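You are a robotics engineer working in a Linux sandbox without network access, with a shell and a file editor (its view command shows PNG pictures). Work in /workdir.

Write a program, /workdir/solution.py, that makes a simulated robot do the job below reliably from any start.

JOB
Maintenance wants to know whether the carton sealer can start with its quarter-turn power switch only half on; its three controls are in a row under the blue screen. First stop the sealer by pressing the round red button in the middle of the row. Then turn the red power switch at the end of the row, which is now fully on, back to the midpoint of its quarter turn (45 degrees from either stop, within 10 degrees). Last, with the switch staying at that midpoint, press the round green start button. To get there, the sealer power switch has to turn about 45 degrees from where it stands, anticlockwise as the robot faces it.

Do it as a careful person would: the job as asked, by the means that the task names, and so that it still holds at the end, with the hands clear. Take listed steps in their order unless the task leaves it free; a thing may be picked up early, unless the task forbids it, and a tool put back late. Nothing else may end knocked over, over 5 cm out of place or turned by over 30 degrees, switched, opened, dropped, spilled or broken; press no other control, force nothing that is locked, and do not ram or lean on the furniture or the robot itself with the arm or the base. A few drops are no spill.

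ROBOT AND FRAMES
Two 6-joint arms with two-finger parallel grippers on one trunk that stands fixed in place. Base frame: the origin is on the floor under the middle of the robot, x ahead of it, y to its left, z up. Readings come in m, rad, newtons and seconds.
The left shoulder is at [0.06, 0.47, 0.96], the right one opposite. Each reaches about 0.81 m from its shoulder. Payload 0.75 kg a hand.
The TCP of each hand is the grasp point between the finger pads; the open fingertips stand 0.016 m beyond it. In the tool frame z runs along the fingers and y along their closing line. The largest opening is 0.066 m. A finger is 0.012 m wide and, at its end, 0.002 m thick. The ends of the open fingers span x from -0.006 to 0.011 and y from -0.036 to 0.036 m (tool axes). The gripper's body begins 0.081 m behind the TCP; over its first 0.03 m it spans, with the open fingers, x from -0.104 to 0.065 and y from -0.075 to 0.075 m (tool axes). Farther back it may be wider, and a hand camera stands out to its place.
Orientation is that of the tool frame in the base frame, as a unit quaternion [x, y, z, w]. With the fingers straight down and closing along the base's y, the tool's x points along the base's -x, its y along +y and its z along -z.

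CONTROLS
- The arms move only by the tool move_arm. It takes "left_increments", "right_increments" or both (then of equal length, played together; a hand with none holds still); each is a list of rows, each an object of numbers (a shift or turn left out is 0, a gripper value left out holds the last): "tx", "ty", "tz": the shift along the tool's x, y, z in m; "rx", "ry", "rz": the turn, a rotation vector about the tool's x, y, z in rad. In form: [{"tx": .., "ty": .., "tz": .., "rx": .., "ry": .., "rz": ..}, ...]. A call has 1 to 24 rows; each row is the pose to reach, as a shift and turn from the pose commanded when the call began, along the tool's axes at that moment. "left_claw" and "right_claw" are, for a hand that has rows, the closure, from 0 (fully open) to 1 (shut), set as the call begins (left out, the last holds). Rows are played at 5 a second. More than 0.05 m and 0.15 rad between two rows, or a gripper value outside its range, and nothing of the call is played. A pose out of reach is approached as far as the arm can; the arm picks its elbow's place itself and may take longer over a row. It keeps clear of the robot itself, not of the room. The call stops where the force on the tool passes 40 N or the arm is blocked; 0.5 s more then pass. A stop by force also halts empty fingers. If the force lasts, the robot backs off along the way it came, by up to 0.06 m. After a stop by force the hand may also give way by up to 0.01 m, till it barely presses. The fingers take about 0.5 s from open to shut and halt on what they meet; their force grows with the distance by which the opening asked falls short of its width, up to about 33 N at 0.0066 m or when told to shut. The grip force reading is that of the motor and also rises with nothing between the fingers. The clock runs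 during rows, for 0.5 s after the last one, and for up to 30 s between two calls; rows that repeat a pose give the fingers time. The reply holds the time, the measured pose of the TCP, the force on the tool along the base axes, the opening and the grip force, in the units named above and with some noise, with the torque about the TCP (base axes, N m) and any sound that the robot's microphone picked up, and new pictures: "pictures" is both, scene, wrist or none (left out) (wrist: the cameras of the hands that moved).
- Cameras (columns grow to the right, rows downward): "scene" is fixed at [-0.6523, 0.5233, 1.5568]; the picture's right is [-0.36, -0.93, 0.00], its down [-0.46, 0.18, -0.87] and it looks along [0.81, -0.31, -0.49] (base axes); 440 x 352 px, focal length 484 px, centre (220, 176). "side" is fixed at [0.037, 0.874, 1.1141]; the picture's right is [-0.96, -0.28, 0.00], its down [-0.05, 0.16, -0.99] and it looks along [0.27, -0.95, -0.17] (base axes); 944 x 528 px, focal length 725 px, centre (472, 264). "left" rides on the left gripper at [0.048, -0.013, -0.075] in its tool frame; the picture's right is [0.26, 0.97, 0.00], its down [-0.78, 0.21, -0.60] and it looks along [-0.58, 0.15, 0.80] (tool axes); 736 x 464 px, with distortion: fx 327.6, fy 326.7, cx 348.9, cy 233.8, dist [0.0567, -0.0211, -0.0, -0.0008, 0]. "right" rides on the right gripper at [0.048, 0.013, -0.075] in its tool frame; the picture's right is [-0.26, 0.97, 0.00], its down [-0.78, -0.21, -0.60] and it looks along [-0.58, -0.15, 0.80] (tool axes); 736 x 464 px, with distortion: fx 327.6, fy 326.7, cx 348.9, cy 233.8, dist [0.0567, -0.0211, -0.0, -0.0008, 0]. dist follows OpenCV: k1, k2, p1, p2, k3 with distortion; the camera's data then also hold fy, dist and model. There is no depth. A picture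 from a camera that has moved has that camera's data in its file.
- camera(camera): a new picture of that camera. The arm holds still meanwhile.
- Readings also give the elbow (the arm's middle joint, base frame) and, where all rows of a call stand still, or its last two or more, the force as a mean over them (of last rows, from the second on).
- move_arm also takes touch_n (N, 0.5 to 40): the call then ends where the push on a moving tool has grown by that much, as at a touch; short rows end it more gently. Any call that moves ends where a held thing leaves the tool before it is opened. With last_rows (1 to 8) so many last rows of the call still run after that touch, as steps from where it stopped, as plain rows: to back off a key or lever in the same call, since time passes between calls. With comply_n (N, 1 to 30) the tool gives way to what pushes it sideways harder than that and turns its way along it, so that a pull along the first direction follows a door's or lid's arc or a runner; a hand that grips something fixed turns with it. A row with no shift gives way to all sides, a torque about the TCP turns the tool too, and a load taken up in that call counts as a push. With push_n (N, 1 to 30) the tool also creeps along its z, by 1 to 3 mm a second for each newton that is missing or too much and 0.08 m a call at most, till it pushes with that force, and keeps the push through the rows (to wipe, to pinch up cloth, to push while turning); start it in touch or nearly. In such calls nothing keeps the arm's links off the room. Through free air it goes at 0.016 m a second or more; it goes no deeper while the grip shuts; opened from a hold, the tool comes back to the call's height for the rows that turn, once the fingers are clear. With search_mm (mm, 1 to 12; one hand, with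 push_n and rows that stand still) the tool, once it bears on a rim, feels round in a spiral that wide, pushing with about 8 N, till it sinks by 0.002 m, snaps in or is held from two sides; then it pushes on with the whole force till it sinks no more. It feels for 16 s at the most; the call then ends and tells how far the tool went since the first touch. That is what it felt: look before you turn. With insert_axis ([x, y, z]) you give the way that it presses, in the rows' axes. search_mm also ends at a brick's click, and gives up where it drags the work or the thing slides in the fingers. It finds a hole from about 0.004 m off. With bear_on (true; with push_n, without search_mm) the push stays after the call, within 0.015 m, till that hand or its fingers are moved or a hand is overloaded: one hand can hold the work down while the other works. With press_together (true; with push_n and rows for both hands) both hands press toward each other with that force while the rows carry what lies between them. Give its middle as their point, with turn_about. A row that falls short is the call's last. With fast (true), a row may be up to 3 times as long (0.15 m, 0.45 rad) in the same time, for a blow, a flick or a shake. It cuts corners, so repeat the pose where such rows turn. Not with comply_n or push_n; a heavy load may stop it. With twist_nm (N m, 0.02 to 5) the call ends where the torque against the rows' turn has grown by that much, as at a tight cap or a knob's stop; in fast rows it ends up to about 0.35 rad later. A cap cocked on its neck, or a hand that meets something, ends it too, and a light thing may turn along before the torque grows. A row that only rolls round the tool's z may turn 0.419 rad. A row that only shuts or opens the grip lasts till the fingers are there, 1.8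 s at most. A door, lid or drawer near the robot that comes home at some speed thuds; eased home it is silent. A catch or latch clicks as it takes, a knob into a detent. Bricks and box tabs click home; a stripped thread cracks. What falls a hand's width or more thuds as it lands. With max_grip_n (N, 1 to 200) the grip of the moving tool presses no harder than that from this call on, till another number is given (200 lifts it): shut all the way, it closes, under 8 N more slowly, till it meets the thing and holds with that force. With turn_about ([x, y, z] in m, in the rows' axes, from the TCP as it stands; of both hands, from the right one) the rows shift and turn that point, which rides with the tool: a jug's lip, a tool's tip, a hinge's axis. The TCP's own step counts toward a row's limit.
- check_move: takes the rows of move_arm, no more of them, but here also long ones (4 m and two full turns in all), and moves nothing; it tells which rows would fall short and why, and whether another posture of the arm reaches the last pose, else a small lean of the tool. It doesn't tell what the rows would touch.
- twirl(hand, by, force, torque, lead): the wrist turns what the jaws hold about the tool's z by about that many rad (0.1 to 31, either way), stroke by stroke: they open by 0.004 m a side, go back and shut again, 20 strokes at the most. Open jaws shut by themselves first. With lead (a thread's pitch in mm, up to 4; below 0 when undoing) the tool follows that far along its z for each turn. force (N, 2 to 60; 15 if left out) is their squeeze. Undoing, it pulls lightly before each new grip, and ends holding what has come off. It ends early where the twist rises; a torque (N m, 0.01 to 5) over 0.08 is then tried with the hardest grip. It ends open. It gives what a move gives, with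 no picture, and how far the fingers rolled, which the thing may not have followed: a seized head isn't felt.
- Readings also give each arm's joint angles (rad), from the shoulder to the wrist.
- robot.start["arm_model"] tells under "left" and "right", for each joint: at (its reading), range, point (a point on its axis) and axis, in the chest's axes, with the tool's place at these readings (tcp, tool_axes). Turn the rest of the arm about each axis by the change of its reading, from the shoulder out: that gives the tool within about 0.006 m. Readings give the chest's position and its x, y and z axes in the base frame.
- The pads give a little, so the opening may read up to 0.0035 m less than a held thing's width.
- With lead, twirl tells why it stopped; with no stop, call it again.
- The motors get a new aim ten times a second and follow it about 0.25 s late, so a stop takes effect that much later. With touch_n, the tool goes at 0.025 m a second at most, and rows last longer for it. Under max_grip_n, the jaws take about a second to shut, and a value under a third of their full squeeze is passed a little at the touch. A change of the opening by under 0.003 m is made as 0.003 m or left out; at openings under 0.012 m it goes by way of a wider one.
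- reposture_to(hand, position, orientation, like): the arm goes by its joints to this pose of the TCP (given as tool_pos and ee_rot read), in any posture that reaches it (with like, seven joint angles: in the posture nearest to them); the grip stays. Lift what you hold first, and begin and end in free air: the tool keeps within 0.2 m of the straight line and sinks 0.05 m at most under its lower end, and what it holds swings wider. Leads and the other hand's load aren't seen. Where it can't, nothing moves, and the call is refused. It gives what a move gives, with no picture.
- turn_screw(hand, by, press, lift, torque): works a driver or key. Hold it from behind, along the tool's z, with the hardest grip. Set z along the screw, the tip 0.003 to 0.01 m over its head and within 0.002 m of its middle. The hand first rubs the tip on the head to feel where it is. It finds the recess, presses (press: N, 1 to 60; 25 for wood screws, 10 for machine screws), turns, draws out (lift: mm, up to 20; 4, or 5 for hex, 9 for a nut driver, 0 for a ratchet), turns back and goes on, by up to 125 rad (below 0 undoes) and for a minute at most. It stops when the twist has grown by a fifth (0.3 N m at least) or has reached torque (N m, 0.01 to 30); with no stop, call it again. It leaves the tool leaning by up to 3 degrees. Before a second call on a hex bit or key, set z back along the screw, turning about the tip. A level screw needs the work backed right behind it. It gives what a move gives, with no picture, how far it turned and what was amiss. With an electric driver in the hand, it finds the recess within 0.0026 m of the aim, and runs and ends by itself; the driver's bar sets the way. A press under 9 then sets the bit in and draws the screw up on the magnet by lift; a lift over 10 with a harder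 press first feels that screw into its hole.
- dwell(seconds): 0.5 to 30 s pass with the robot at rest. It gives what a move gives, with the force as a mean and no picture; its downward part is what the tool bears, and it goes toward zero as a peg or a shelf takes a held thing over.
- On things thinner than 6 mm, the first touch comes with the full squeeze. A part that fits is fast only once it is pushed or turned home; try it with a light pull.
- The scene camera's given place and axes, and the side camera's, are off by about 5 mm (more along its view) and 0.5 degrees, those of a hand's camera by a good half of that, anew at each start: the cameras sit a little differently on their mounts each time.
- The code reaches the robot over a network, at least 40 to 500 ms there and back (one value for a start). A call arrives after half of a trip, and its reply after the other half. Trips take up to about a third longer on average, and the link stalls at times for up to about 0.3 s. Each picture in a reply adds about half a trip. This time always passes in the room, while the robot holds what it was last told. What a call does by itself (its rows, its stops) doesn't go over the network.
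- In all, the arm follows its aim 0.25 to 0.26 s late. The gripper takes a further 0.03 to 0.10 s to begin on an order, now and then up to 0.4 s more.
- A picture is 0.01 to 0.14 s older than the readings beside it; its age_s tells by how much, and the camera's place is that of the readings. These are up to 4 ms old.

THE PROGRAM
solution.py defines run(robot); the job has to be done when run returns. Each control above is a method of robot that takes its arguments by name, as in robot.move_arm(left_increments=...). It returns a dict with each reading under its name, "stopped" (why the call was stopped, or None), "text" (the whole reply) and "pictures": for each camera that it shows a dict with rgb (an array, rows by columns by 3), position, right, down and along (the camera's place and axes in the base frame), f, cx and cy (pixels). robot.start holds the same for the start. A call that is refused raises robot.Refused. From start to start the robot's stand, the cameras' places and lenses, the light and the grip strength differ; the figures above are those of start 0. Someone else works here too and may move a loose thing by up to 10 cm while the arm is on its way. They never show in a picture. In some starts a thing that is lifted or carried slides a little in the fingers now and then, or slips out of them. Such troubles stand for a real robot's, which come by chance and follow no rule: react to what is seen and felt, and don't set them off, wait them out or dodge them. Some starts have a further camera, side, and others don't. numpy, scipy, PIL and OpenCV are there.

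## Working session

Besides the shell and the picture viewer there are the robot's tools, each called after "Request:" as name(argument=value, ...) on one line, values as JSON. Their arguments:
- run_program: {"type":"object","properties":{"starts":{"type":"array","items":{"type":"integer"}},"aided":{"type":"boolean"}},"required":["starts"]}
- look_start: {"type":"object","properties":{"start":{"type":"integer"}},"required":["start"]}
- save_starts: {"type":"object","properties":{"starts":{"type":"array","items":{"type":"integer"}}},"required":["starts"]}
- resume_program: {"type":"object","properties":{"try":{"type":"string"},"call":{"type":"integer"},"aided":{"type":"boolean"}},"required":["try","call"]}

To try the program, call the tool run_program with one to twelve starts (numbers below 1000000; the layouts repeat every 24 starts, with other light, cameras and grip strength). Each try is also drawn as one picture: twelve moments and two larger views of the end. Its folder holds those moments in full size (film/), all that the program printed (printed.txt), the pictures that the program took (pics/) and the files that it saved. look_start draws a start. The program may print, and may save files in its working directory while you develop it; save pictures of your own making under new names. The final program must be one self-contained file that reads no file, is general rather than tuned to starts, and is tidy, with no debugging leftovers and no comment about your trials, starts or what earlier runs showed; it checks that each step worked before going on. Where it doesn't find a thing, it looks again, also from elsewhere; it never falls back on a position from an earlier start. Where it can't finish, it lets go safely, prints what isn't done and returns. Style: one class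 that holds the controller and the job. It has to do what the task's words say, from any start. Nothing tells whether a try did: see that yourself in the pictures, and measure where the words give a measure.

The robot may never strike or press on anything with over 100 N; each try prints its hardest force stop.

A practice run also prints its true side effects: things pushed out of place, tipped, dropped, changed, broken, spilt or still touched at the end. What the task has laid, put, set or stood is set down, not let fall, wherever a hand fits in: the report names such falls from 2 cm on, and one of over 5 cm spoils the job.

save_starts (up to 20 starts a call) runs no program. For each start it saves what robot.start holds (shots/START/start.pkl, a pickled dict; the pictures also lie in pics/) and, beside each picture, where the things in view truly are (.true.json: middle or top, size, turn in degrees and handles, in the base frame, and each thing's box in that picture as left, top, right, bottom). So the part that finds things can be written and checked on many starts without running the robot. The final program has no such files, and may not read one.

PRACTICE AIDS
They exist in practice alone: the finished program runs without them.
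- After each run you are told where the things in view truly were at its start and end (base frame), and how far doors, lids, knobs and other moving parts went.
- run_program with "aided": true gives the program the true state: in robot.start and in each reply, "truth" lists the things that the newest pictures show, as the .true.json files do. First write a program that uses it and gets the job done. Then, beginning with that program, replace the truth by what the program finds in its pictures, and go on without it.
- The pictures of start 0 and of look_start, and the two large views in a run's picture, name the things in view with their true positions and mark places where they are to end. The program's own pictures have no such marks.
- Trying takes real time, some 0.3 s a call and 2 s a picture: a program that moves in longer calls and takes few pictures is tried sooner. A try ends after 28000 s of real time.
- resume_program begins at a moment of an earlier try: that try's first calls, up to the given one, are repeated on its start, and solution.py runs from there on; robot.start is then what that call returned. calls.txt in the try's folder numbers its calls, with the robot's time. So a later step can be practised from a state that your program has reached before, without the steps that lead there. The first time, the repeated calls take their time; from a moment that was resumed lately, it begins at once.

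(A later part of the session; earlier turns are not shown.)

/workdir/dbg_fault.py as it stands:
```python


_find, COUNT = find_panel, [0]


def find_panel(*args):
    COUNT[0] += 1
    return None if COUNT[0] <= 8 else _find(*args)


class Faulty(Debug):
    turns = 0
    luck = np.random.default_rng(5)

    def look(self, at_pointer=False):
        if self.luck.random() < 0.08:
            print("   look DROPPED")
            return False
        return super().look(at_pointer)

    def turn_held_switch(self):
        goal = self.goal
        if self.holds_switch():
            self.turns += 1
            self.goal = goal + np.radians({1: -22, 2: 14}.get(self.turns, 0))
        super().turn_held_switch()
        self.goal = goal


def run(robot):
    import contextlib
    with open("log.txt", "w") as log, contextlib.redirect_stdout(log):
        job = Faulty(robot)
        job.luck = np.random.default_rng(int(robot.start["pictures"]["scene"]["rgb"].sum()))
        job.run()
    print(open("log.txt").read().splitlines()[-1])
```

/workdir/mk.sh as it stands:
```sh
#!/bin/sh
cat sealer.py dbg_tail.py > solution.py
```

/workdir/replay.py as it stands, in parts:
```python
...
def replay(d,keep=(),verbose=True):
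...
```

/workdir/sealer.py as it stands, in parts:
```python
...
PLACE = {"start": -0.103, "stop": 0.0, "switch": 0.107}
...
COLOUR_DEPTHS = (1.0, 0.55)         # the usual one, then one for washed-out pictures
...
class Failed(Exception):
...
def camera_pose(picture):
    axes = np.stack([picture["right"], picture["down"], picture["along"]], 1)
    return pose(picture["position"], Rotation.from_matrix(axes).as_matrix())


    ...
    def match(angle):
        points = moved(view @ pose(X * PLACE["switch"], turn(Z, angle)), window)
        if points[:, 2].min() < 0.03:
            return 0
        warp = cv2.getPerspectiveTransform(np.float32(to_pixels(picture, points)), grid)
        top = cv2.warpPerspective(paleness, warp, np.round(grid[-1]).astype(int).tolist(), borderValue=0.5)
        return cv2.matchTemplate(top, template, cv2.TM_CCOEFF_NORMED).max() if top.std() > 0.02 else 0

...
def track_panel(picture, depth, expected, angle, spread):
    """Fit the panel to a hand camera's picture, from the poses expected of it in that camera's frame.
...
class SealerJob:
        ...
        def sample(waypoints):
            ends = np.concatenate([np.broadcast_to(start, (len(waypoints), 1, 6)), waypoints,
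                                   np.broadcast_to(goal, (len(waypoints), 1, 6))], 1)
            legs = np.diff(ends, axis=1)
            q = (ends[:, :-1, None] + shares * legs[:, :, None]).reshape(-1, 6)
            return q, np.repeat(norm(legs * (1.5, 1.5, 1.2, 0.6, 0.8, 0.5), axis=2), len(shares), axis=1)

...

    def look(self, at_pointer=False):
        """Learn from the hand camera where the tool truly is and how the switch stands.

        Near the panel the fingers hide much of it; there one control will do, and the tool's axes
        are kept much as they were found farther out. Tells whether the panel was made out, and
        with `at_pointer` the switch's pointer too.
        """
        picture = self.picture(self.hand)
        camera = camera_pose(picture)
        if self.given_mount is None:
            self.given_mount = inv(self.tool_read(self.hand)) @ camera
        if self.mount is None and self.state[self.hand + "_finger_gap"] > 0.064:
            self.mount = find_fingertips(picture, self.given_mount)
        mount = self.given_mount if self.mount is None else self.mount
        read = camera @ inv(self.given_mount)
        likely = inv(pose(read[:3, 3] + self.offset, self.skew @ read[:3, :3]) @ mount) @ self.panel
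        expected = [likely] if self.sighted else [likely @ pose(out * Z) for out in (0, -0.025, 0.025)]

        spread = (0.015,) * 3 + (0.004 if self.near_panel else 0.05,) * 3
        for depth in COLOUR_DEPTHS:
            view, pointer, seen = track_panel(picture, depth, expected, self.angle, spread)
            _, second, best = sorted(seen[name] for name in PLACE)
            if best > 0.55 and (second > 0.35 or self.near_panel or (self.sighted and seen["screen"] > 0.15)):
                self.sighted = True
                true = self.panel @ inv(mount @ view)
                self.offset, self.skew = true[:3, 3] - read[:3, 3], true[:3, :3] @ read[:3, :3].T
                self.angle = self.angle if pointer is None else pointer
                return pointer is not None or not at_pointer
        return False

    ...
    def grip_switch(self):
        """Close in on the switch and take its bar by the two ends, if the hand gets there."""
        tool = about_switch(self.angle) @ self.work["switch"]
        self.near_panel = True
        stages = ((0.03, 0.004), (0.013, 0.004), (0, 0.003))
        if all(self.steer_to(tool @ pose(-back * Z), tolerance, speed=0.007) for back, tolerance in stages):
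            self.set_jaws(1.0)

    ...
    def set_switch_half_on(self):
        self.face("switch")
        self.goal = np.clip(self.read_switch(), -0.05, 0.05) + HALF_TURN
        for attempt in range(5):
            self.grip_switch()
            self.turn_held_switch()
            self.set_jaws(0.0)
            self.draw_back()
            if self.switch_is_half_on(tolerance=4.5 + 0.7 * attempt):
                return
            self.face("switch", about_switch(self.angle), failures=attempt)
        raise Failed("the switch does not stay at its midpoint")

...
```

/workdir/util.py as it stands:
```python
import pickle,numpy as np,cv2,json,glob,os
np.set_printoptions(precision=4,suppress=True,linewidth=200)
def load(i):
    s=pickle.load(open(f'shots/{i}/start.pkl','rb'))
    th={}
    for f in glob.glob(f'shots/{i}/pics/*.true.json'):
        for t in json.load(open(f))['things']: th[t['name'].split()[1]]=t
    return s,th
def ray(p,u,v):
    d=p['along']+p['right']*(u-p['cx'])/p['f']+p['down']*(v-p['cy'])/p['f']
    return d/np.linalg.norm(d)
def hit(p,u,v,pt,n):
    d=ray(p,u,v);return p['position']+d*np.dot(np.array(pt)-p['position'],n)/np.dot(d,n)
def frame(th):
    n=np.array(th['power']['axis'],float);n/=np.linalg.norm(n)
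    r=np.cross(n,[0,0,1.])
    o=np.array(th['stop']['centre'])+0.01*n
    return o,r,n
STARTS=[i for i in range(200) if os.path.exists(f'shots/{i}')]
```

```bash
cd /workdir && sed -n 72,112p runs/020_start63/log.txt | cut -c1-200; ls runs/020_start63/pics | head -100 | tr '\n' ' '; grep -n camera runs/020_start63/calls.txt | sed -n 1,50p | tr '\n' ';'
```

```text
The switch stands 21.3 degrees back from fully on.
swing left [ 90.6   4.6 146.9  97.3 -68.4  -7.2]
   reached True [ 0.1 -0.2  0.8  0.   0.4  0.2] t=86.6
   look  ok t=86.6 tip [94.4 15.7 60. ] p22.9 y-12.2 r19.5 off [ 3.7 -5.7 -5.9] skew [ 1.9  0.  -7.4] ang 19.9 0.00 0.07 0.91 0.40 1.00 
 move_to [99.9 18.1 60.7] lead [-0.2 -1.7 -0.7 -0.3 -0.5 -0.4] [0.2 0.1 0.  0.2 0.1 0.2]
  play  4 [ 0.4 -6.5 -2.1] [-2.2 -0.8 -3.5] -> tip [99.1 18.1 60.9] p23.2 y-9.6 r21.7 F [-11.1   3.6  -3.1] gap 66.0  
   look  ok t=88.6 tip [98.9 17.8 60.8] p23.0 y-10.2 r21.5 off [ 3.7 -5.4 -6.2] skew [ 2.  -0.2 -8. ] ang 19.4 0.00 0.01 0.92 0.32 1.00 
 move_to [104.5   8.5  38. ] lead [-0.2 -1.7 -0.9 -0.3 -0.6 -0.4] [ 0.2  0.2  0.   0.1  0.1 -0.2]
  play  7 [ 2.6 -4.9 26.7] [0.2 0.4 0. ] -> tip [105.1   7.6  38.9] p23.2 y-10.2 r21.4 F [-11.    4.8   3. ] gap 66.0  
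   lookN ok t=91.3 tip [106.5   7.5  40. ] p23.3 y-9.8 r21.7 off [ 2.7 -6.8 -6.3] skew [ 1.7 -0.  -7.5] ang 20.0 0.04 0.00 0.90 0.25 1.00 
 move_to [106.8   1.7  22.7] lead [-0.4 -1.7 -0.8 -0.5 -0.6 -0.4] [ 0.2  0.1  0.   0.1  0.  -0. ]
  play  6 [-1.7  0.1 18.4] [ 0. -0.  0.] -> tip [107.6   1.8  20.8] p23.3 y-9.8 r21.7 F [-10.6   6.1   4.6] gap 66.0  
   lookN ok t=93.8 tip [109.1   1.9  21.3] p23.5 y-9.7 r22.3 off [ 2.1 -8.3 -6.1] skew [ 1.2  0.1 -7.3] ang 20.8 0.00 0.05 0.89 0.17 1.00 
 move_to [108.6  -3.5  10.9] lead [ 0.  -1.7 -0.5 -0.3 -0.6 -0.4] [ 0.2 -0.   0.   0.1 -0.1  0.1]
  play  5 [ 0.3  1.4 11.8] [ 0. -0.  0.] -> tip [108.1  -3.2  11.7] p23.5 y-9.7 r22.3 F [-9.3  7.   4.2] gap 66.0  
   lookN ok t=96.1 tip [108.7  -3.3  11.1] p23.6 y-9.2 r21.9 off [ 2.7 -9.  -6.2] skew [ 1.6  0.3 -6.9] ang 20.8 0.00 0.08 0.87 0.20 1.00 
  play  3 [0. 0. 0.] [0. 0. 0.] -> tip [107.4  -4.7  10.8] p23.9 y-8.7 r21.6 F [-7.9  5.6  5.3] gap 41.2  
   lookN ok t=98.3 tip [108.2  -6.7  21.5] p23.9 y-9.1 r22.4 off [-7.9 -9.8 -8.2] skew [ 0.8  0.4 -6.9] ang 22.1 0.00 0.76 0.58 0.00 1.00 
 move_to [110.   -6.1  21.5] lead [-0.1 -1.7 -0.6 -0.4 -0.6 -0.4] [ 0.2  0.1  0.   0.1 -0.1  0.1]
  play  7 [-0.5  6.6  0.6] [  6.2  -0.1 -13.8] -> tip [109.8  -5.1  20.7] p20.2 y-15.4 r38.7 F [2.7 9.6 1.6] gap 41.2  
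   lookN ok t=101.1 tip [108.4  -4.   11.9] p20.0 y-15.2 r38.7 off [ 0.9 -8.3 -7.1] skew [ 0.8  0.2 -6.8] ang 39.5 0.00 0.07 0.79 0.04 1.00 
 move_to [109.5  -3.5  11.9] lead [-0.1 -1.7 -0.6 -0.4 -0.6 -0.4] [ 0.2  0.1  0.   0.1 -0.1  0.1]
  play  7 [-0.2  0.7  0.4] [  7.    0.2 -14.9] -> tip [110.   -2.3  11.4] p14.8 y-20.1 r54.9 F [ 0.1 11.8  3.7] gap 40.8  
   lookN ok t=103.8 tip [110.2  -4.9  21.2] p14.8 y-20.0 r55.0 off [-9.  -8.7 -9.8] skew [ 0.7  0.3 -6.7] ang 56.7 0.00 0.86 0.58 0.00 1.00 
 move_to [110.4  -4.8  21.2] lead [-0.1 -1.7 -0.6 -0.4 -0.6 -0.4] [ 0.2  0.1  0.   0.1 -0.1  0.1]
  play  4 [ 0.  -1.2  0.2] [ 1.3 -0.  -2.2] -> tip [110.5  -4.6  21.1] p13.9 y-20.7 r57.3 F [2.  7.5 5.3] gap 40.8  
   lookN ok t=105.9 tip [110.4  -4.7  20.4] p13.9 y-20.6 r57.4 off [-8.2 -8.6 -9.9] skew [ 0.6  0.3 -6.5] ang 59.1 0.00 0.87 0.59 0.00 1.00 
  play  3 [0. 0. 0.] [0. 0. 0.] -> tip [110.1  -5.   20.4] p13.8 y-20.6 r57.6 F [ 0.2  6.8 -1.4] gap 65.6  
 move_to [108.4  -3.9  24.9] lead [-0.1 -1.7 -0.6 -0.4 -0.6 -0.4] [ 0.2  0.1  0.   0.1 -0.1  0.1]
  play  5 [-3.8 -7.2 -6.8] [ 0.9 -0.3 -1.3] -> tip [109.6  -3.5  24.2] p13.5 y-20.5 r57.5 F [  9.3 -14.9  -3.2] gap 65.6  
 move_to [106.   -2.2  31.3] lead [-0.1 -1.7 -0.6 -0.4 -0.6 -0.4] [ 0.2  0.1  0.   0.1 -0.1  0.1]
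  play  5 [ 0.1  1.3 -7. ] [-0.3  0.3 -0.2] -> tip [107.4  -2.7  30.6] p13.6 y-20.6 r57.8 F [  9.8 -13.5  -3.5] gap 65.6  
 move_to [103.3  -0.3  38.6] lead [-0.1 -2.1 -0.6 -0.4 -0.6 -0.5] [0.2 0.1 0.3 0.4 0.1 0.1]
  play  5 [-1.9  0.8 -9. ] [-0.3  0.1  0.1] -> tip [102.9   1.   38.7] p13.9 y-20.4 r57.7 F [  8.5 -14.5  -2.7] gap 65.6  
 move_to [92.9  7.  66.4] lead [-0.1 -1.7 -0.6 -0.4 -0.6 -0.2] [0.2 0.1 0.3 0.  0.1 0.1]
  play  6 [ -3.1   1.6 -29.7] [ 0.3 -0.1  0.1] -> tip [93.3  7.9 66.6] p13.7 y-20.3 r57.8 F [  9.9 -13.8  -2.8] gap 65.6  
   look  ok t=115.1 tip [93.6  9.7 57.5] p14.8 y-16.3 r58.8 off [ 0.4 -9.8 -7.8] skew [-0.4  1.8 -2.2] ang 59.1 0.61 1.00 1.00 0.08 1.00 
The switch stands 59.1 degrees back from fully on.
swing left [ 86.9   7.6 163.3  65.7 -72.7  53. ]
   reached True [ 0.5  0.9 -0.6  0.5 -0.2 -0.1] t=120.1
   look DROPPED
000_left.json 000_left.png 000_right.json 000_right.png 000_scene.json 000_scene.png 000_side.json 000_side.png 001_scene.json 001_scene.png 002_side.json 002_side.png 005_scene.json 005_scene.png 006_side.json 006_side.png 024_left.json 024_left.png 026_left.json 026_left.png 029_left.json 029_left.png 052_left.json 052_left.png 055_left.json 055_left.png 056_left.json 056_left.png 058_left.json 058_left.png 061_left.json 061_left.png 063_left.json 063_left.png 065_left.json 065_left.png 068_left.json 068_left.png 070_left.json 070_left.png 078_left.json 078_left.png 081_left.json 081_left.png 083_left.json 083_left.png 086_left.json 086_left.png 088_left.json 088_left.png 091_left.json 091_left.png 093_left.json 093_left.png 096_left.json 096_left.png 098_left.json 098_left.png 100_left.json 100_left.png 108_left.json 108_left.png 123_left.json 123_left.png 125_left.json 125_left.png 133_left.json 133_left.png 139_left.json 139_left.png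 141_left.json 141_left.png 143_left.json 143_left.png 146_left.json 146_left.png 148_left.json 148_left.png 150_left.json 150_left.png 152_left.json 152_left.png 159_left.json 159_left.png 168_left.json 168_left.png 170_left.json 170_left.png 173_left.json 173_left.png 175_left.json 175_left.png 195_left.json 195_left.png 197_left.json 197_left.png 199_left.json 199_left.png 1:1 0.2 s camera;2:2 0.5 s camera;5:5 5.2 s camera;6:6 5.5 s camera;21:21 25.7 s camera;23:23 28.6 s camera;25:25 31.0 s camera;44:44 57.6 s camera;46:46 59.7 s camera;47:47 60.3 s camera;49:49 62.9 s camera;51:51 65.4 s camera;53:53 67.7 s camera;55:55 69.8 s camera;57:57 72.6 s camera;59:59 74.9 s camera;65:65 84.1 s camera;68:68 86.8 s camera;70:70 88.9 s camera;72:72 91.5 s camera;74:74 94.0 s camera;76:76 96.4 s camera;78:78 98.6 s camera;80:80 101.4 s camera;82:82 104.0 s camera;84:84 106.1 s camera;90:90 115.4 s camera;103:103 129.6 s camera;105:105 132.1 s camera;112:112 143.0 s camera;117:117 148.3 s camera;119:119 150.5 s camera;121:121 153.2 s camera;123:123 155.6 s camera;125:125 157.9 s camera;127:127 160.0 s camera;129:129 162.7 s camera;135:135 171.7 s camera;143:143 180.8 s camera;145:145 183.0 s camera;147:147 185.7 s camera;149:149 187.7 s camera;167:167 213.2 s camera;169:169 215.4 s camera;171:171 217.9 s camera;
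```

```bash
cd /workdir && python3 - <<'EOF'
from PIL import Image
ims=[Image.open(f'runs/020_start63/pics/{n}_left.png').convert('RGB') for n in ('078','081','091','093')]
W,H=ims[0].size
m=Image.new('RGB',(2*W,2*H))
for i,im in enumerate(ims): m.paste(im,((i%2)*W,(i//2)*H))
m.save('view_63.png')
EOF
sed -n 36,72p runs/020_start63/log.txt | grep look | cut -c1-200; cat replay.py; cat t_look.py
```

```text
   look  ok t=57.4 tip [104.   17.3  62.4] p24.8 y0.3 r-0.2 off [  3.4 -10.9  -4.6] skew [-1.1  0.3 -2.1] ang 0.0 1.00 1.00 1.00 0.57 1.00 
   look  ok t=59.5 tip [107.8  19.3  60.3] p24.8 y0.2 r-0.4 off [  3.2 -11.3  -4.4] skew [-1.1  0.4 -2.2] ang -0.0 0.89 1.00 1.00 0.57 1.00 
   look  ok t=59.5 tip [107.7  19.   59.8] p24.5 y0.2 r-0.4 off [  3.6 -11.2  -4.8] skew [-1.1  0.1 -2.1] ang 0.0 0.76 1.00 1.00 0.57 1.00 
   lookN ok t=62.7 tip [105.9   9.5  37.4] p24.2 y0.6 r-0.6 off [  3.5 -11.   -4.7] skew [-1.   0.5 -2.1] ang -0.0 0.30 1.00 1.00 0.47 1.00 
   lookN ok t=65.2 tip [107.3   1.2  23. ] p24.4 y0.2 r-0.6 off [  3.3 -10.8  -5. ] skew [-1.   0.7 -2.1] ang -0.2 0.00 1.00 1.00 0.35 1.00 
   lookN ok t=67.4 tip [106.4  -3.9  10.7] p24.6 y0.2 r-0.7 off [  3.1 -10.7  -5.1] skew [-1.   0.7 -2.2] ang 0.2 0.00 0.95 1.00 0.21 1.00 
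   lookN ok t=69.6 tip [106.2  -3.9  10.7] p24.6 y0.5 r-0.7 off [  2.9 -10.6  -4.9] skew [-1.   0.7 -2.1] ang 0.3 0.00 1.00 1.00 0.21 1.00 
   lookN ok t=72.4 tip [107.4  -4.2  10.2] p23.5 y-6.6 r15.3 off [  2.4 -10.2  -5.9] skew [-0.8  0.8 -2. ] ang 15.9 0.00 0.26 0.94 0.10 1.00 
   lookN ok t=74.7 tip [107.9  -3.8  10.4] p22.7 y-9.0 r21.6 off [  1.7 -10.1  -6.3] skew [-0.5  1.1 -1.7] ang 22.2 0.00 0.66 1.00 0.08 1.00 
   look  ok t=83.9 tip [98.1 16.5 61. ] p22.7 y-11.3 r21.1 off [ 2.3 -8.5 -5.7] skew [ 0.3  0.8 -4.2] ang 21.4 0.08 0.08 1.00 0.33 1.00 
import sys,glob,cv2,re,numpy as np,sealer as S,time
from dims import readpic
from util import load,frame
from numpy.linalg import inv
from scipy.spatial.transform import Rotation
from t_draw import draw
np.set_printoptions(precision=1,suppress=True,linewidth=220)
_tp=S.track_panel;LAST={}
def tp(*a):
    v,p,seen=_tp(*a);LAST['seen']=dict(seen,pointer=p is not None);return v,p,seen
S.track_panel=tp
NOSIDE=('014',)
class Rb:
    class Refused(Exception):pass
def replay(d,keep=(),verbose=True):
    i=int(d.split('start')[1]);s,th=load(i)
    if d[:3] in NOSIDE: s['pictures'].pop('side')
    rb=Rb();rb.start=s;j=S.SealerJob(rb);j.locate_panel();j.hand='left'
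    gm=inv(j.tool_read('left'))@S.camera_pose(s['pictures']['left']);ims=[];out=[]
    for f in sorted(glob.glob(f'runs/{d}/pics/*_left.png'))[1:]:
        k=int(f.split('/')[-1][:3]);p=readpic(f);rb.camera=lambda camera:{'pictures':{'left':p}}
        T=S.camera_pose(p)@inv(gm);j.state=dict(s);j.state['left_tool_pos']=T[:3,3];j.state['left_ee_rot']=Rotation.from_matrix(T[:3,:3]).as_quat()
        j.near_panel=bool(out) and S.moved(j.tool_now(),S.TIP)[2]<.048
        t0=time.process_time();ok=j.look();seen=LAST['seen'] if ok else None;t0=time.process_time()-t0
        t=j.tool_now();out.append((k,seen,j.offset.copy(),S.rotvec(j.skew),j.angle,j.near_panel))
        if verbose: print(k,'N' if j.near_panel else ' ','tip',S.moved(t,S.TIP)*1000,'off',j.offset*1000,'skew',np.degrees(S.rotvec(j.skew)),'ang %.1f'%np.degrees(j.angle),'NONE' if seen is None else ' '.join('%.2f'%v for v in seen.values()),'%.2fs'%t0)
        if k in keep:
            im=draw(p,inv(t@(j.mount if j.mount is not None else gm)),j.angle,k=1);cv2.putText(im,f'{d}:{k}',(5,20),0,.6,(0,255,255),2);ims.append(im)
    return ims,out
if __name__=='__main__':
    ims=[]
    for a in sys.argv[1:]:
        d,*ks=a.split(':');print(d);ims+=replay(d,set(map(int,ks)))[0]
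    if ims:
        while len(ims)%2: ims.append(ims[0]*0)
        cv2.imwrite('z.png',np.vstack([np.hstack(ims[i:i+2]) for i in range(0,len(ims),2)]))
import sys,glob,cv2,numpy as np,sealer as S
from dims import readpic
def show(p,depth=1.):
    im=p['rgb'][:,:,::-1].copy();m=S.colour_masks(p,depth)
    for k,c in (('red',(0,255,255)),('green',(255,0,255)),('blue',(0,255,0))):
        cs,_=cv2.findContours(m[k],cv2.RETR_LIST,cv2.CHAIN_APPROX_NONE);cv2.drawContours(im,cs,-1,c,1)
    return im
if __name__=='__main__':
    ims=[]
    for a in sys.argv[1:]:
        d,k=a.split(':');f=glob.glob(f'runs/{d}/pics/{int(k):03d}_*.png')[0];im=cv2.resize(show(readpic(f)),(660,416),interpolation=cv2.INTER_AREA);cv2.putText(im,a,(5,20),0,.6,(0,255,255),2);ims.append(im)
    while len(ims)%3: ims.append(ims[0]*0)
    cv2.imwrite('z.png',np.vstack([np.hstack(ims[i:i+3]) for i in range(0,len(ims),3)]))
```

View /workdir/view_63.png

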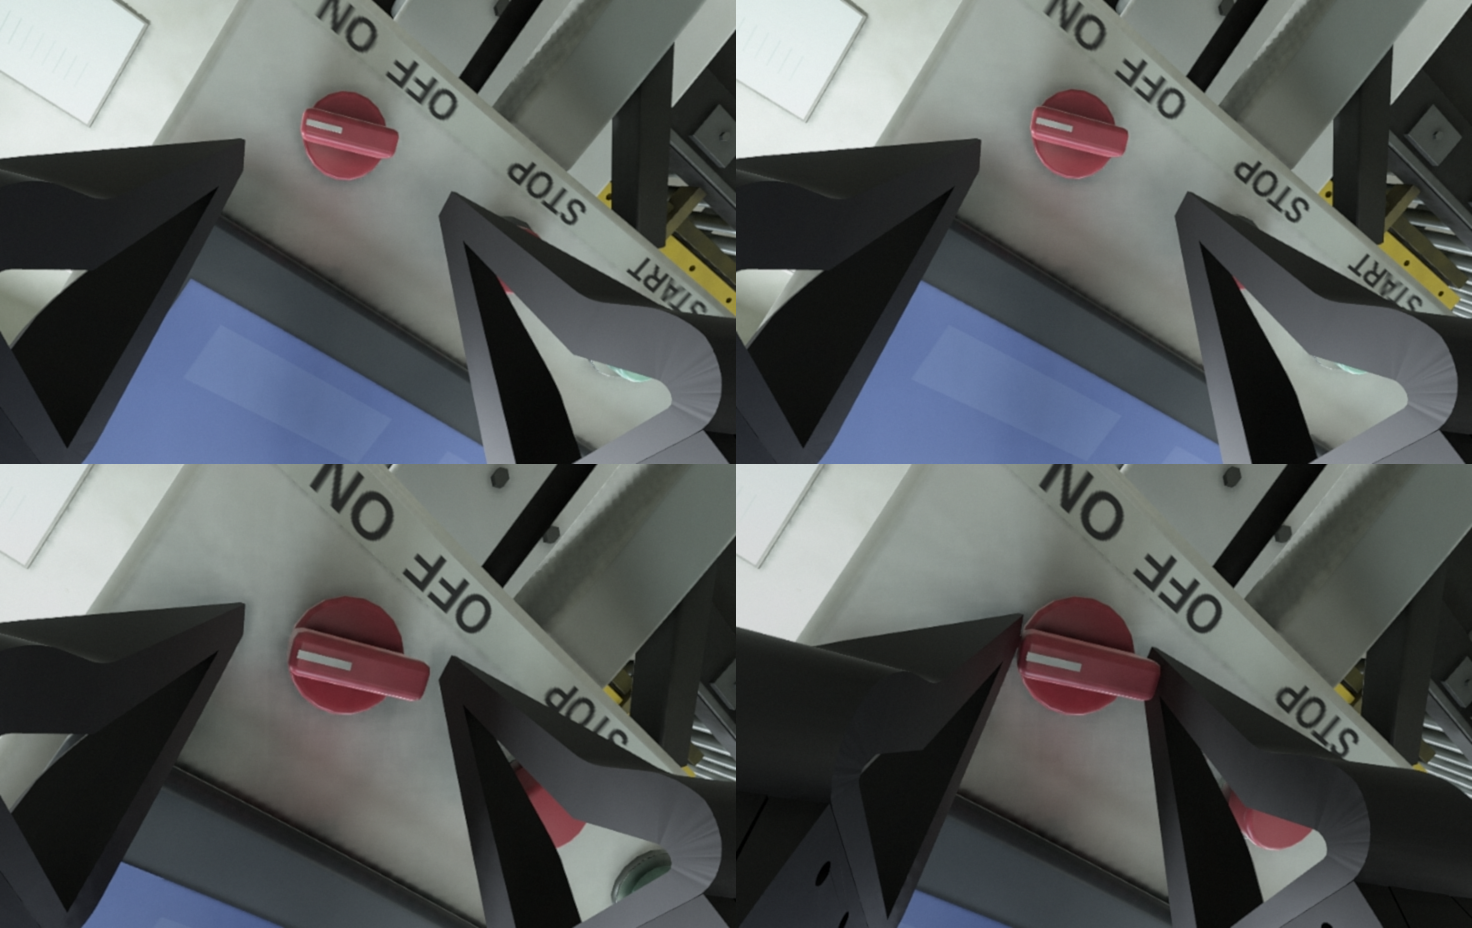

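```bash
cd /workdir && python3 - <<'EOF'
import glob,re,numpy as np
np.set_printoptions(precision=1,suppress=True,linewidth=200)
for d in sorted(glob.glob('runs/01[3-9]_*')+glob.glob('runs/02*')):
    f=(glob.glob(d+'/log.txt')+[d+'/printed.txt'])[0]
    rows=[]
    for l in open(f):
        m=re.match(r'   look(.) ok t=([\d.]+) tip \[(.*?)\].* off \[(.*?)\] skew \[(.*?)\] ang ([-\d.]+) ([\d.]+) ([\d.]+) ([\d.]+) ([\d.]+)',l)
        if m: rows.append((m[1],float(m[2]),np.array(m[4].split(),float),np.array(m[5].split(),float),[float(m[i]) for i in (7,8,9,10)]))
    if not rows: continue
    one=[(r[1],r[4],(r[3]-p[3]).round(1).tolist()) for p,r in zip(rows,rows[1:]) if r[0]==' ' and sorted(r[4][:3])[1]<=.35]
    jumpN=max(np.linalg.norm(r[2]-p[2]) for p,r in zip(rows,rows[1:]) if r[0]=='N')
    sk=np.array([r[3] for r in rows])
    print(d,len(rows),'nearjump %.1f'%jumpN,'skew range',np.ptp(sk,axis=0),one)
EOF
```

```text
runs/013_start1 29 nearjump 2.8 skew range [0.8 3.2 2.2] []
runs/013_start10 22 nearjump 2.6 skew range [1.3 3.3 1.5] []
runs/013_start11 21 nearjump 2.0 skew range [1.7 1.3 1.4] []
runs/013_start19 23 nearjump 1.2 skew range [1.  1.9 2. ] []
runs/013_start25 21 nearjump 1.8 skew range [0.9 2.4 1.8] []
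runs/013_start29 22 nearjump 1.2 skew range [0.6 2.5 0.9] []
runs/013_start3 20 nearjump 2.6 skew range [1.3 2.6 1.4] []
runs/013_start31 20 nearjump 1.5 skew range [0.6 1.7 2.3] []
runs/013_start32 21 nearjump 1.8 skew range [0.9 2.7 2.3] []
runs/013_start33 21 nearjump 1.5 skew range [1.1 2.9 1.3] []
runs/013_start4 22 nearjump 3.0 skew range [2.3 1.7 2.7] []
runs/013_start8 21 nearjump 1.5 skew range [1.1 3.6 1.6] []
runs/014_start12 21 nearjump 2.2 skew range [0.8 1.  1. ] []
runs/014_start42 23 nearjump 1.3 skew range [0.7 1.1 1.4] []
runs/014_start47 21 nearjump 1.2 skew range [2.3 2.4 1.6] []
runs/014_start53 24 nearjump 2.6 skew range [0.7 1.6 7.1] []
runs/014_start66 23 nearjump 1.3 skew range [0.6 6.5 0.9] []
runs/014_start73 20 nearjump 1.1 skew range [0.4 1.  0.7] []
runs/015_start73 21 nearjump 0.9 skew range [0.3 0.9 1.1] []
runs/016_start13 20 nearjump 1.5 skew range [0.9 3.3 1.4] []
runs/016_start14 21 nearjump 1.1 skew range [0.3 1.6 1.5] []
runs/016_start16 22 nearjump 2.4 skew range [2.1 1.7 1.9] []
runs/016_start17 20 nearjump 1.3 skew range [0.8 1.6 0.5] []
runs/016_start20 21 nearjump 2.4 skew range [0.7 1.8 1.9] []
runs/016_start21 20 nearjump 0.7 skew range [1.2 1.3 1.2] []
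runs/016_start28 22 nearjump 2.2 skew range [2.3 1.  1.2] []
runs/016_start39 29 nearjump 1.8 skew range [1.2 3.2 2. ] []
runs/016_start55 20 nearjump 0.9 skew range [0.6 1.  0.4] []
runs/016_start62 21 nearjump 0.8 skew range [0.4 1.3 1.1] []
runs/016_start7 20 nearjump 2.1 skew range [0.6 1.1 2.5] []
runs/016_start9 20 nearjump 1.2 skew range [0.6 1.2 0.9] []
runs/018_start34 20 nearjump 3.0 skew range [1.5 2.7 1.5] []
runs/018_start37 20 nearjump 1.4 skew range [0.7 2.8 0.7] []
runs/018_start41 20 nearjump 1.7 skew range [0.9 2.2 0.7] []
runs/018_start46 22 nearjump 1.9 skew range [1.2 1.1 1.8] []
runs/018_start49 20 nearjump 1.2 skew range [0.5 1.1 0.5] []
runs/018_start52 21 nearjump 3.0 skew range [3.3 1.8 1.3] []
runs/018_start58 20 nearjump 3.0 skew range [1.6 2.1 1.4] []
runs/018_start61 20 nearjump 0.9 skew range [0.7 3.4 0.6] []
runs/018_start63 21 nearjump 2.5 skew range [1.  1.7 1. ] []
runs/018_start65 20 nearjump 1.5 skew range [0.8 1.9 1.2] []
runs/018_start69 21 nearjump 1.4 skew range [1.4 1.6 1.8] []
runs/018_start76 21 nearjump 2.3 skew range [2.4 1.6 1.5] []
runs/019_start46 41 nearjump 2.5 skew range [1.6 1.4 2.1] [(84.6, [0.21, 0.3, 1.0, 0.64], [-0.1, 0.1, 0.0])]
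runs/019_start58 39 nearjump 4.1 skew range [1.3 1.7 1.3] []
runs/019_start69 42 nearjump 1.0 skew range [1.8 1.5 2.4] [(108.8, [0.0, 0.0, 1.0, 0.53], [-0.3, -0.4, 0.0])]
runs/019_start9 46 nearjump 1.3 skew range [0.9 2.4 2.1] [(85.1, [0.0, 0.2, 1.0, 0.71], [0.2, -0.5, 0.1]), (88.1, [0.0, 0.02, 1.0, 0.6], [0.0, 0.0, 0.0]), (94.8, [0.0, 0.26, 1.0, 0.69], [-0.2, 0.6, -0.6]), (97.3, [0.0, 0.12, 1.0, 0.66], [0.0, -0.4, 0.2])]
runs/020_start58 41 nearjump 4.8 skew range [1.4 1.4 1.3] []
runs/020_start63 41 nearjump 10.8 skew range [3.4 3.9 6.5] [(83.9, [0.08, 0.08, 1.0, 0.33], [0.8, -0.3, -2.5]), (86.6, [0.0, 0.07, 0.91, 0.4], [1.6, -0.8, -3.2]), (88.6, [0.0, 0.01, 0.92, 0.32], [0.1, -0.2, -0.6]), (180.6, [1.0, 0.0, 0.0, 0.21], [0.9, -3.5, -0.2])]
runs/020_start76 38 nearjump 3.2 skew range [2.4 0.7 1.4] [(104.5, [0.12, 0.18, 1.0, 0.66], [0.0, 0.4, -0.5]), (109.7, [0.2, 0.05, 1.0, 0.53], [0.3, -0.3, 0.4]), (111.9, [0.12, 0.04, 1.0, 0.6], [0.0, 0.1, 0.0])]
```

```bash
cd /workdir && cp sealer.py sealer_v7.py && python3 - <<'EOF'
s=open('sealer.py').read()
def rep(a,b):
    global s
    assert s.count(a)==1,(a,s.count(a))
    s=s.replace(a,b)

rep('''    def look(self, at_pointer=False):
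        """Learn from the hand camera where the tool truly is and how the switch stands.

        Near the panel the fingers hide much of it; there one control will do, and the tool's axes
        are kept much as they were found farther out. Tells whether the panel was made out, and
        with `at_pointer` the switch's pointer too.
        """
        picture = self.picture(self.hand)
        camera = camera_pose(picture)
''','''    def look(self, at_pointer=False):
        """Look with the hand camera, twice if need be; tell whether the panel was made out.

        With `at_pointer`, the switch's pointer has to show too.
        """
        return any(self.study(self.picture(self.hand), at_pointer) for _ in range(2))

    def study(self, picture, at_pointer):
        """Learn from a hand camera's picture where the tool truly is and how the switch stands.

        The tool's axes are found anew only from afar and with two controls in view. Near the panel,
        or where the fingers hide all but one control, they are kept much as they were.
        """
        camera = camera_pose(picture)
''')
rep('''        spread = (0.015,) * 3 + (0.004 if self.near_panel else 0.05,) * 3
        for depth in COLOUR_DEPTHS:
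            view, pointer, seen = track_panel(picture, depth, expected, self.angle, spread)
            _, second, best = sorted(seen[name] for name in PLACE)
            if best > 0.55 and (second > 0.35 or self.near_panel or (self.sighted and seen["screen"] > 0.15)):
''','''        for anew, depth in itertools.product((False,) if self.near_panel else (True, False), COLOUR_DEPTHS):
            spread = (0.015,) * 3 + (0.05 if anew else 0.004,) * 3
            view, pointer, seen = track_panel(picture, depth, expected, self.angle, spread)
            _, second, best = sorted(seen[name] for name in PLACE)
            backed = second > 0.35 if anew else self.near_panel or (self.sighted and seen["screen"] > 0.15)
            if best > 0.55 and backed:
''')
rep('''        for attempt in range(5):
            self.grip_switch()
''','''        for attempt in range(6):
            self.grip_switch()
''')
rep("tolerance=4.5 + 0.7 * attempt","tolerance=4.5 + 0.6 * attempt")
open('sealer.py','w').write(s)
EOF
ls shots | tr '\n' ' '; echo; time python3 replay.py 020_start63 | cut -c1-170
```

```text
0 1 10 11 12 13 14 16 17 18 19 2 20 21 22 23 24 25 26 27 28 29 3 30 31 32 33 34 35 36 37 38 39 4 40 41 42 43 44 45 46 47 48 49 5 50 51 52 53 54 55 56 57 58 59 60 61 62 63 64 65 66 67 68 69 7 70 71 72 73 74 75 76 77 78 79 8 9 
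020_start63
24   tip [16.5 43.3 89.7] off [  5.1 -12.2  -4.3] skew [-1.4  0.4 -2.2] ang 0.0 1.00 1.00 1.00 0.23 0.00 0.58s
26   tip [ 1.7 23.6 66.6] off [  4.8 -11.4  -4.5] skew [-1.2  1.  -2.3] ang 1.0 1.00 1.00 1.00 0.41 1.00 0.15s
29 N tip [-0.3 -3.6 32. ] off [  4.4 -11.1  -6.2] skew [-0.9  1.1 -2.2] ang 1.0 0.67 1.00 0.54 0.32 0.00 0.17s
52   tip [105.1  17.1  61.5] off [  4.7 -11.6  -5.4] skew [-1.1  0.3 -2.1] ang 0.0 1.00 1.00 1.00 0.57 1.00 0.19s
55   tip [108.1  19.3  59.8] off [  4.6 -12.   -5.2] skew [-1.1  0.4 -2.2] ang -0.0 0.89 1.00 1.00 0.57 1.00 0.18s
56   tip [108.   19.   59.2] off [  4.9 -11.9  -5.6] skew [-1.1  0.1 -2.1] ang 0.0 0.76 1.00 1.00 0.57 1.00 0.18s
58 N tip [106.5   9.5  37.1] off [  4.8 -11.7  -5.4] skew [-1.   0.5 -2.1] ang -0.0 0.30 1.00 1.00 0.47 1.00 0.19s
61 N tip [107.9   1.3  22.9] off [  4.6 -11.5  -5.8] skew [-1.   0.7 -2.1] ang -0.2 0.00 1.00 1.00 0.35 1.00 0.14s
63 N tip [107.2  -3.9  10.5] off [  4.4 -11.4  -5.8] skew [-1.   0.7 -2.2] ang 0.2 0.00 0.95 1.00 0.21 1.00 0.23s
65 N tip [106.9  -4.   10.5] off [  4.2 -11.3  -5.7] skew [-1.   0.7 -2.1] ang 0.3 0.00 1.00 1.00 0.21 1.00 0.23s
68 N tip [108.   -4.   10.1] off [  3.6 -10.9  -6.4] skew [-0.8  0.8 -2.2] ang 15.9 0.00 0.26 0.93 0.10 1.00 0.22s
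70 N tip [108.6  -3.8  10.3] off [  2.9 -10.9  -6.6] skew [-0.5  1.1 -1.8] ang 22.2 0.00 0.65 1.00 0.08 1.00 0.26s
78   tip [100.1  17.   61.6] off [  3.1 -11.1  -5.9] skew [-0.7  1.1 -2.3] ang 22.3 0.40 0.05 1.00 0.37 1.00 0.45s
81   tip [98.7 16.5 61.7] off [  3.2 -11.1  -5.3] skew [-0.5  1.1 -2.7] ang 22.2 0.27 0.03 1.00 0.27 1.00 0.45s
83   tip [103.8  19.8  62.4] off [  3.7 -11.5  -4.9] skew [-0.7  1.1 -2.7] ang 22.1 0.32 0.02 1.00 0.26 1.00 0.45s
86 N tip [109.9   8.3  40.4] off [  3.4 -11.3  -5.8] skew [-0.8  0.9 -2.4] ang 22.4 0.97 0.05 0.96 0.32 1.00 0.20s
88 N tip [111.    2.2  21.1] off [  3.3 -11.3  -6.1] skew [-0.8  0.8 -2.4] ang 22.6 0.75 0.10 0.92 0.23 1.00 0.20s
91 N tip [109.8  -2.9  11.5] off [  3.5 -11.   -6.4] skew [-0.8  0.8 -2.5] ang 22.5 0.27 0.14 0.97 0.14 1.00 0.23s
93 N tip [108.4  -4.2  11.4] off [  3.3 -11.   -6.4] skew [-0.5  1.  -2.4] ang 23.4 0.00 0.78 0.91 0.08 1.00 0.26s
96 N tip [109.6  -3.5  11.3] off [  2.7 -10.7  -6.9] skew [-0.7  1.  -2.4] ang 40.3 0.00 0.22 1.00 0.04 1.00 0.18s
98 N tip [110.6  -2.5  11.6] off [  1.3 -10.7  -7.7] skew [-0.3  1.  -1.9] ang 56.9 0.00 0.91 1.00 0.00 1.00 0.18s
100 N tip [110.6  -2.4  11.2] off [  1.7 -10.5  -8. ] skew [-0.2  1.  -1.8] ang 59.0 0.00 0.84 1.00 0.00 1.00 0.18s
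108   tip [93.6 10.4 57.6] off [  1.8 -10.5  -7.6] skew [-0.4  1.8 -2.2] ang 59.1 0.61 1.00 1.00 0.08 1.00 0.18s
123   tip [108.4  28.4  68.3] off [ 0.1 -9.6 -7.3] skew [-0.1  1.3 -2.2] ang 59.2 0.00 0.98 1.00 0.33 1.00 0.18s
125   tip [80.3 12.5 55.2] off [-0.3 -8.1 -7.9] skew [ 0.   1.6 -2.4] ang 59.4 0.00 1.00 1.00 0.26 1.00 0.14s
133   tip [82.2 17.2 65.8] off [-0.6 -8.3 -8.4] skew [ 0.   1.7 -2.3] ang 59.5 0.00 1.00 1.00 0.29 1.00 0.14s
139   tip [98.8  9.8 60.2] off [  2.4 -10.5  -8.2] skew [-0.3  1.9 -2. ] ang 58.9 0.55 1.00 1.00 0.33 1.00 0.17s
141   tip [91.7  6.2 62.1] off [  2.3 -10.3  -7.9] skew [-0.3  2.1 -1.8] ang 58.9 0.57 1.00 1.00 0.39 1.00 0.18s
143 N tip [101.9   3.2  39.1] off [  2.5 -10.2  -8.4] skew [-0.2  2.1 -1.8] ang 58.8 0.00 1.00 1.00 0.05 1.00 0.15s
146 N tip [105.5   0.7  22.7] off [  2.1 -10.2  -8.8] skew [-0.2  2.  -1.9] ang 58.6 0.00 1.00 1.00 0.07 1.00 0.15s
148 N tip [109.9  -1.5  10. ] off [  2.1 -10.2  -8.8] skew [-0.2  1.8 -2.1] ang 58.8 0.00 0.98 1.00 0.18 1.00 0.18s
150 N tip [110.3  -1.9  10. ] off [  1.8 -10.2  -8.4] skew [-0.2  1.6 -1.8] ang 59.0 0.00 0.79 0.96 0.00 1.00 0.19s
152 N tip [109.8  -2.6   9.7] off [  2.4 -10.5  -8.2] skew [-0.5  1.8 -1.6] ang 44.9 0.00 0.09 0.96 0.03 1.00 0.15s
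159   tip [97.3 10.7 61. ] off [  2.1 -10.5  -7.7] skew [-0.4  1.7 -2.2] ang 45.1 0.00 0.86 1.00 0.23 1.00 0.18s
168   tip [-77.3  46.4  65.3] off [  5.6 -10.2  -4.3] skew [ 0.2  1.9 -2.3] ang 45.1 0.74 0.00 0.00 0.20 0.00 0.62s
170   tip [-79.5  26.7  59.6] off [  8.7 -12.1  -4. ] skew [-1.4  0.5 -1.7] ang 45.1 1.00 0.58 0.00 0.23 0.00 0.16s
173 N tip [-102.8   -4.6   33. ] off [  8.3 -11.1  -6. ] skew [-1.2  0.6 -2. ] ang 45.1 1.00 0.00 0.00 0.33 0.00 0.12s
175 N tip [-106.4   -0.2   33.6] off [  8.3 -10.8  -6.1] skew [-1.2  0.5 -2.2] ang 45.1 1.00 0.00 0.00 0.35 0.00 0.12s
195   tip [107.3  24.   63.1] off [  5.1 -11.7  -3.8] skew [-1.2  0.1 -2.1] ang 45.0 0.96 1.00 1.00 0.55 1.00 0.18s
197   tip [106.8  21.6  59.1] off [  5.1 -12.   -4.3] skew [-1.2  0.2 -2.1] ang 45.0 0.78 1.00 1.00 0.54 1.00 0.18s
199   tip [106.5  42.3  93.3] off [  4.5 -11.4  -4.2] skew [-1.4 -0.1 -2.3] ang 45.3 1.00 1.00 1.00 0.56 1.00 0.14s
real	0m10.109s
user	0m10.252s
sys	0m0.215s
```

```bash
cd /workdir && cat > t_reg.py <<'EOF'
import sys,glob,pickle,importlib,numpy as np
from multiprocessing import Pool
sys.modules['sealer']=importlib.import_module(sys.argv[1])
import replay
def one(d):
    try: return d,[(k,seen is not None,off,sk,ang) for k,seen,off,sk,ang,n in replay.replay(d,verbose=False)[1]]
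    except Exception as e: return d,repr(e)
if __name__=='__main__':
    ds=[d.split('/')[1] for d in sorted(glob.glob('runs/01[3-9]_*')+glob.glob('runs/020*')) if '017' not in d]
    pickle.dump(dict(Pool(6).map(one,ds)),open(f'reg_{sys.argv[1]}.pkl','wb'))
EOF
cp sealer.py sealer_v8.py; export OMP_NUM_THREADS=1; nproc; time python3 t_reg.py sealer_v7; time python3 t_reg.py sealer_v8; python3 - <<'EOF'
import pickle,numpy as np
a,b=(pickle.load(open(f'reg_sealer_v{i}.pkl','rb')) for i in (7,8))
for d in a:
    if isinstance(a[d],str) or isinstance(b[d],str): print(d,a[d] if isinstance(a[d],str) else '',b[d] if isinstance(b[d],str) else '');continue
    diff=max(np.linalg.norm(x[2]-y[2]) for x,y in zip(a[d],b[d]))*1000
    na,nb=sum(not x[1] for x in a[d]),sum(not x[1] for x in b[d])
    if diff>.01 or na or nb: print(d,'maxdiff %.1f mm'%diff,'none',na,nb)
print(len(a))
EOF
```

```text
1
019_start46 maxdiff 0.1 mm none 0 0
019_start69 maxdiff 0.7 mm none 0 0
019_start9 maxdiff 0.7 mm none 0 0
020_start63 maxdiff 10.1 mm none 0 0
020_start76 maxdiff 0.6 mm none 0 0
50
real	2m39.092s
user	5m5.981s
sys	0m2.662s

real	2m26.722s
user	4m41.365s
sys	0m2.741s
```

```bash
cd /workdir && python3 - <<'EOF'
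d=open('dbg_fault.py').read()
d=d.replace('''    def look(self, at_pointer=False):
        if self.luck.random() < 0.08:
            print("   look DROPPED")
            return False
        return super().look(at_pointer)
''','''    def study(self, picture, at_pointer):
        if self.luck.random() < 0.12:
            print("   picture DROPPED")
            return False
        return super().study(picture, at_pointer)
''')
open('dbg_fault.py','w').write(d)
EOF
cat sealer.py dbg_tail.py dbg_fault.py > solution.py; python3 -c "import solution"
```

```text
(no output)
```

Request:
run_program(starts=[58,63,76,69])

```text
start 58: the program ran to its end; ended at 155 s after 141 calls; force stops 0; side effects: none; picture: runs/021_start58/film.png
truly, at the start (base frame, m): sealer stop button middle [0.309, 0.315, 0.885], slid to -0.0 (shut 0.0, open 0.004); sealer power switch middle [0.305, 0.208, 0.885], turned to 90.0 degrees (shut 0.0, open 90.0); sealer start button middle [0.309, 0.418, 0.885], slid to -0.0 (shut 0.0, open 0.004)
truly, at the end (base frame, m): sealer stop button middle [0.309, 0.315, 0.885], slid to -0.0 (shut 0.0, open 0.004); sealer power switch middle [0.305, 0.208, 0.885], turned to 45.1 degrees (shut 0.0, open 90.0); sealer start button middle [0.309, 0.418, 0.885], slid to -0.0 (shut 0.0, open 0.004)
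truly, parts that move: sealer stop button slides from 0 (shut) to 4 (open) mm: -0 at the start, -0 to 4 on the way, -0 at the end; sealer power switch turns from 0 (shut) to 90 (open) degrees: 90 at the start, 31.2 to 90 on the way, 45.1 at the end; sealer start button slides from 0 (shut) to 4 (open) mm: -0 at the start, -0 to 4 on the way, -0 at the end
Done: sealer stopped, power switch half on, START pressed.

start 63: the program ran to its end; ended at 182 s after 146 calls; force stops 0; side effects: none; picture: runs/021_start63/film.png
truly, at the start (base frame, m): sealer stop button middle [0.309, 0.315, 0.885], slid to -0.0 (shut 0.0, open 0.004); sealer power switch middle [0.305, 0.208, 0.885], turned to 90.0 degrees (shut 0.0, open 90.0); sealer start button middle [0.309, 0.418, 0.885], slid to -0.0 (shut 0.0, open 0.004)
truly, at the end (base frame, m): sealer stop button middle [0.309, 0.315, 0.885], slid to -0.0 (shut 0.0, open 0.004); sealer power switch middle [0.305, 0.208, 0.885], turned to 45.2 degrees (shut 0.0, open 90.0); sealer start button middle [0.309, 0.418, 0.885], slid to -0.0 (shut 0.0, open 0.004)
truly, parts that move: sealer stop button slides from 0 (shut) to 4 (open) mm: -0 at the start, -0 to 4 on the way, -0 at the end; sealer power switch turns from 0 (shut) to 90 (open) degrees: 90 at the start, 45.2 to 90 on the way, 45.2 at the end; sealer start button slides from 0 (shut) to 4 (open) mm: -0 at the start, -0 to 4 on the way, -0 at the end
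Done: sealer stopped, power switch half on, START pressed.

start 76: the program ran to its end; ended at 192 s after 141 calls; force stops 0; side effects: none; picture: runs/021_start76/film.png
truly, at the start (base frame, m): sealer stop button middle [0.309, 0.315, 0.885], slid to -0.0 (shut 0.0, open 0.004); sealer power switch middle [0.305, 0.208, 0.885], turned to 90.0 degrees (shut 0.0, open 90.0); sealer start button middle [0.309, 0.418, 0.885], slid to -0.0 (shut 0.0, open 0.004)
truly, at the end (base frame, m): sealer stop button middle [0.309, 0.315, 0.885], slid to -0.0 (shut 0.0, open 0.004); sealer power switch middle [0.305, 0.208, 0.885], turned to 45.1 degrees (shut 0.0, open 90.0); sealer start button middle [0.309, 0.418, 0.885], slid to -0.0 (shut 0.0, open 0.004)
truly, parts that move: sealer stop button slides from 0 (shut) to 4 (open) mm: -0 at the start, -0 to 4 on the way, -0 at the end; sealer power switch turns from 0 (shut) to 90 (open) degrees: 90 at the start, 31.8 to 90 on the way, 45.1 at the end; sealer start button slides from 0 (shut) to 4 (open) mm: -0 at the start, -0 to 4 on the way, -0 at the end
Done: sealer stopped, power switch half on, START pressed.

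start 69: the program ran to its end; ended at 170 s after 149 calls; force stops 0; side effects: none; picture: runs/021_start69/film.png
truly, at the start (base frame, m): sealer stop button middle [0.477, -0.031, 0.885], slid to -0.0 (shut 0.0, open 0.004); sealer power switch middle [0.398, -0.104, 0.885], turned to 90.0 degrees (shut 0.0, open 90.0); sealer start button middle [0.549, 0.041, 0.885], slid to -0.0 (shut 0.0, open 0.004)
truly, at the end (base frame, m): sealer stop button middle [0.477, -0.031, 0.885], slid to -0.0 (shut 0.0, open 0.004); sealer power switch middle [0.398, -0.104, 0.885], turned to 46.6 degrees (shut 0.0, open 90.0); sealer start button middle [0.549, 0.041, 0.885], slid to -0.0 (shut 0.0, open 0.004)
truly, parts that move: sealer stop button slides from 0 (shut) to 4 (open) mm: -0 at the start, -0 to 4 on the way, -0 at the end; sealer power switch turns from 0 (shut) to 90 (open) degrees: 90 at the start, 31.6 to 90 on the way, 46.6 at the end; sealer start button slides from 0 (shut) to 4 (open) mm: -0 at the start, -0 to 4 on the way, -0 at the end
Done: sealer stopped, power switch half on, START pressed.
```

```bash
cd /workdir && cp sealer.py solution.py && python3 -c "import solution" && (python3 -m pyflakes solution.py 2>/dev/null; awk 'length>120' solution.py; grep -n -i "open(\|import \|debug\|trial\|truth" solution.py); md5sum solution.py; python3 -c "
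import random;random.seed(7);print(random.sample(range(80,999999),24))"
```

```text
10:import itertools
12:import cv2
13:import numpy as np
14:from numpy.linalg import inv, norm
15:from scipy.ndimage import binary_fill_holes, binary_opening
16:from scipy.optimize import least_squares
17:from scipy.spatial.transform import Rotation
62a0aa95bf4c0e2085ba86c6cabffa49  solution.py
[339643, 993988, 158256, 414082, 682634, 50711, 76034, 861248, 561993, 98782, 383532, 611177, 60896, 953973, 532164, 225207, 39397, 90202, 454790, 438565, 73328, 252433, 95199, 577894]
```

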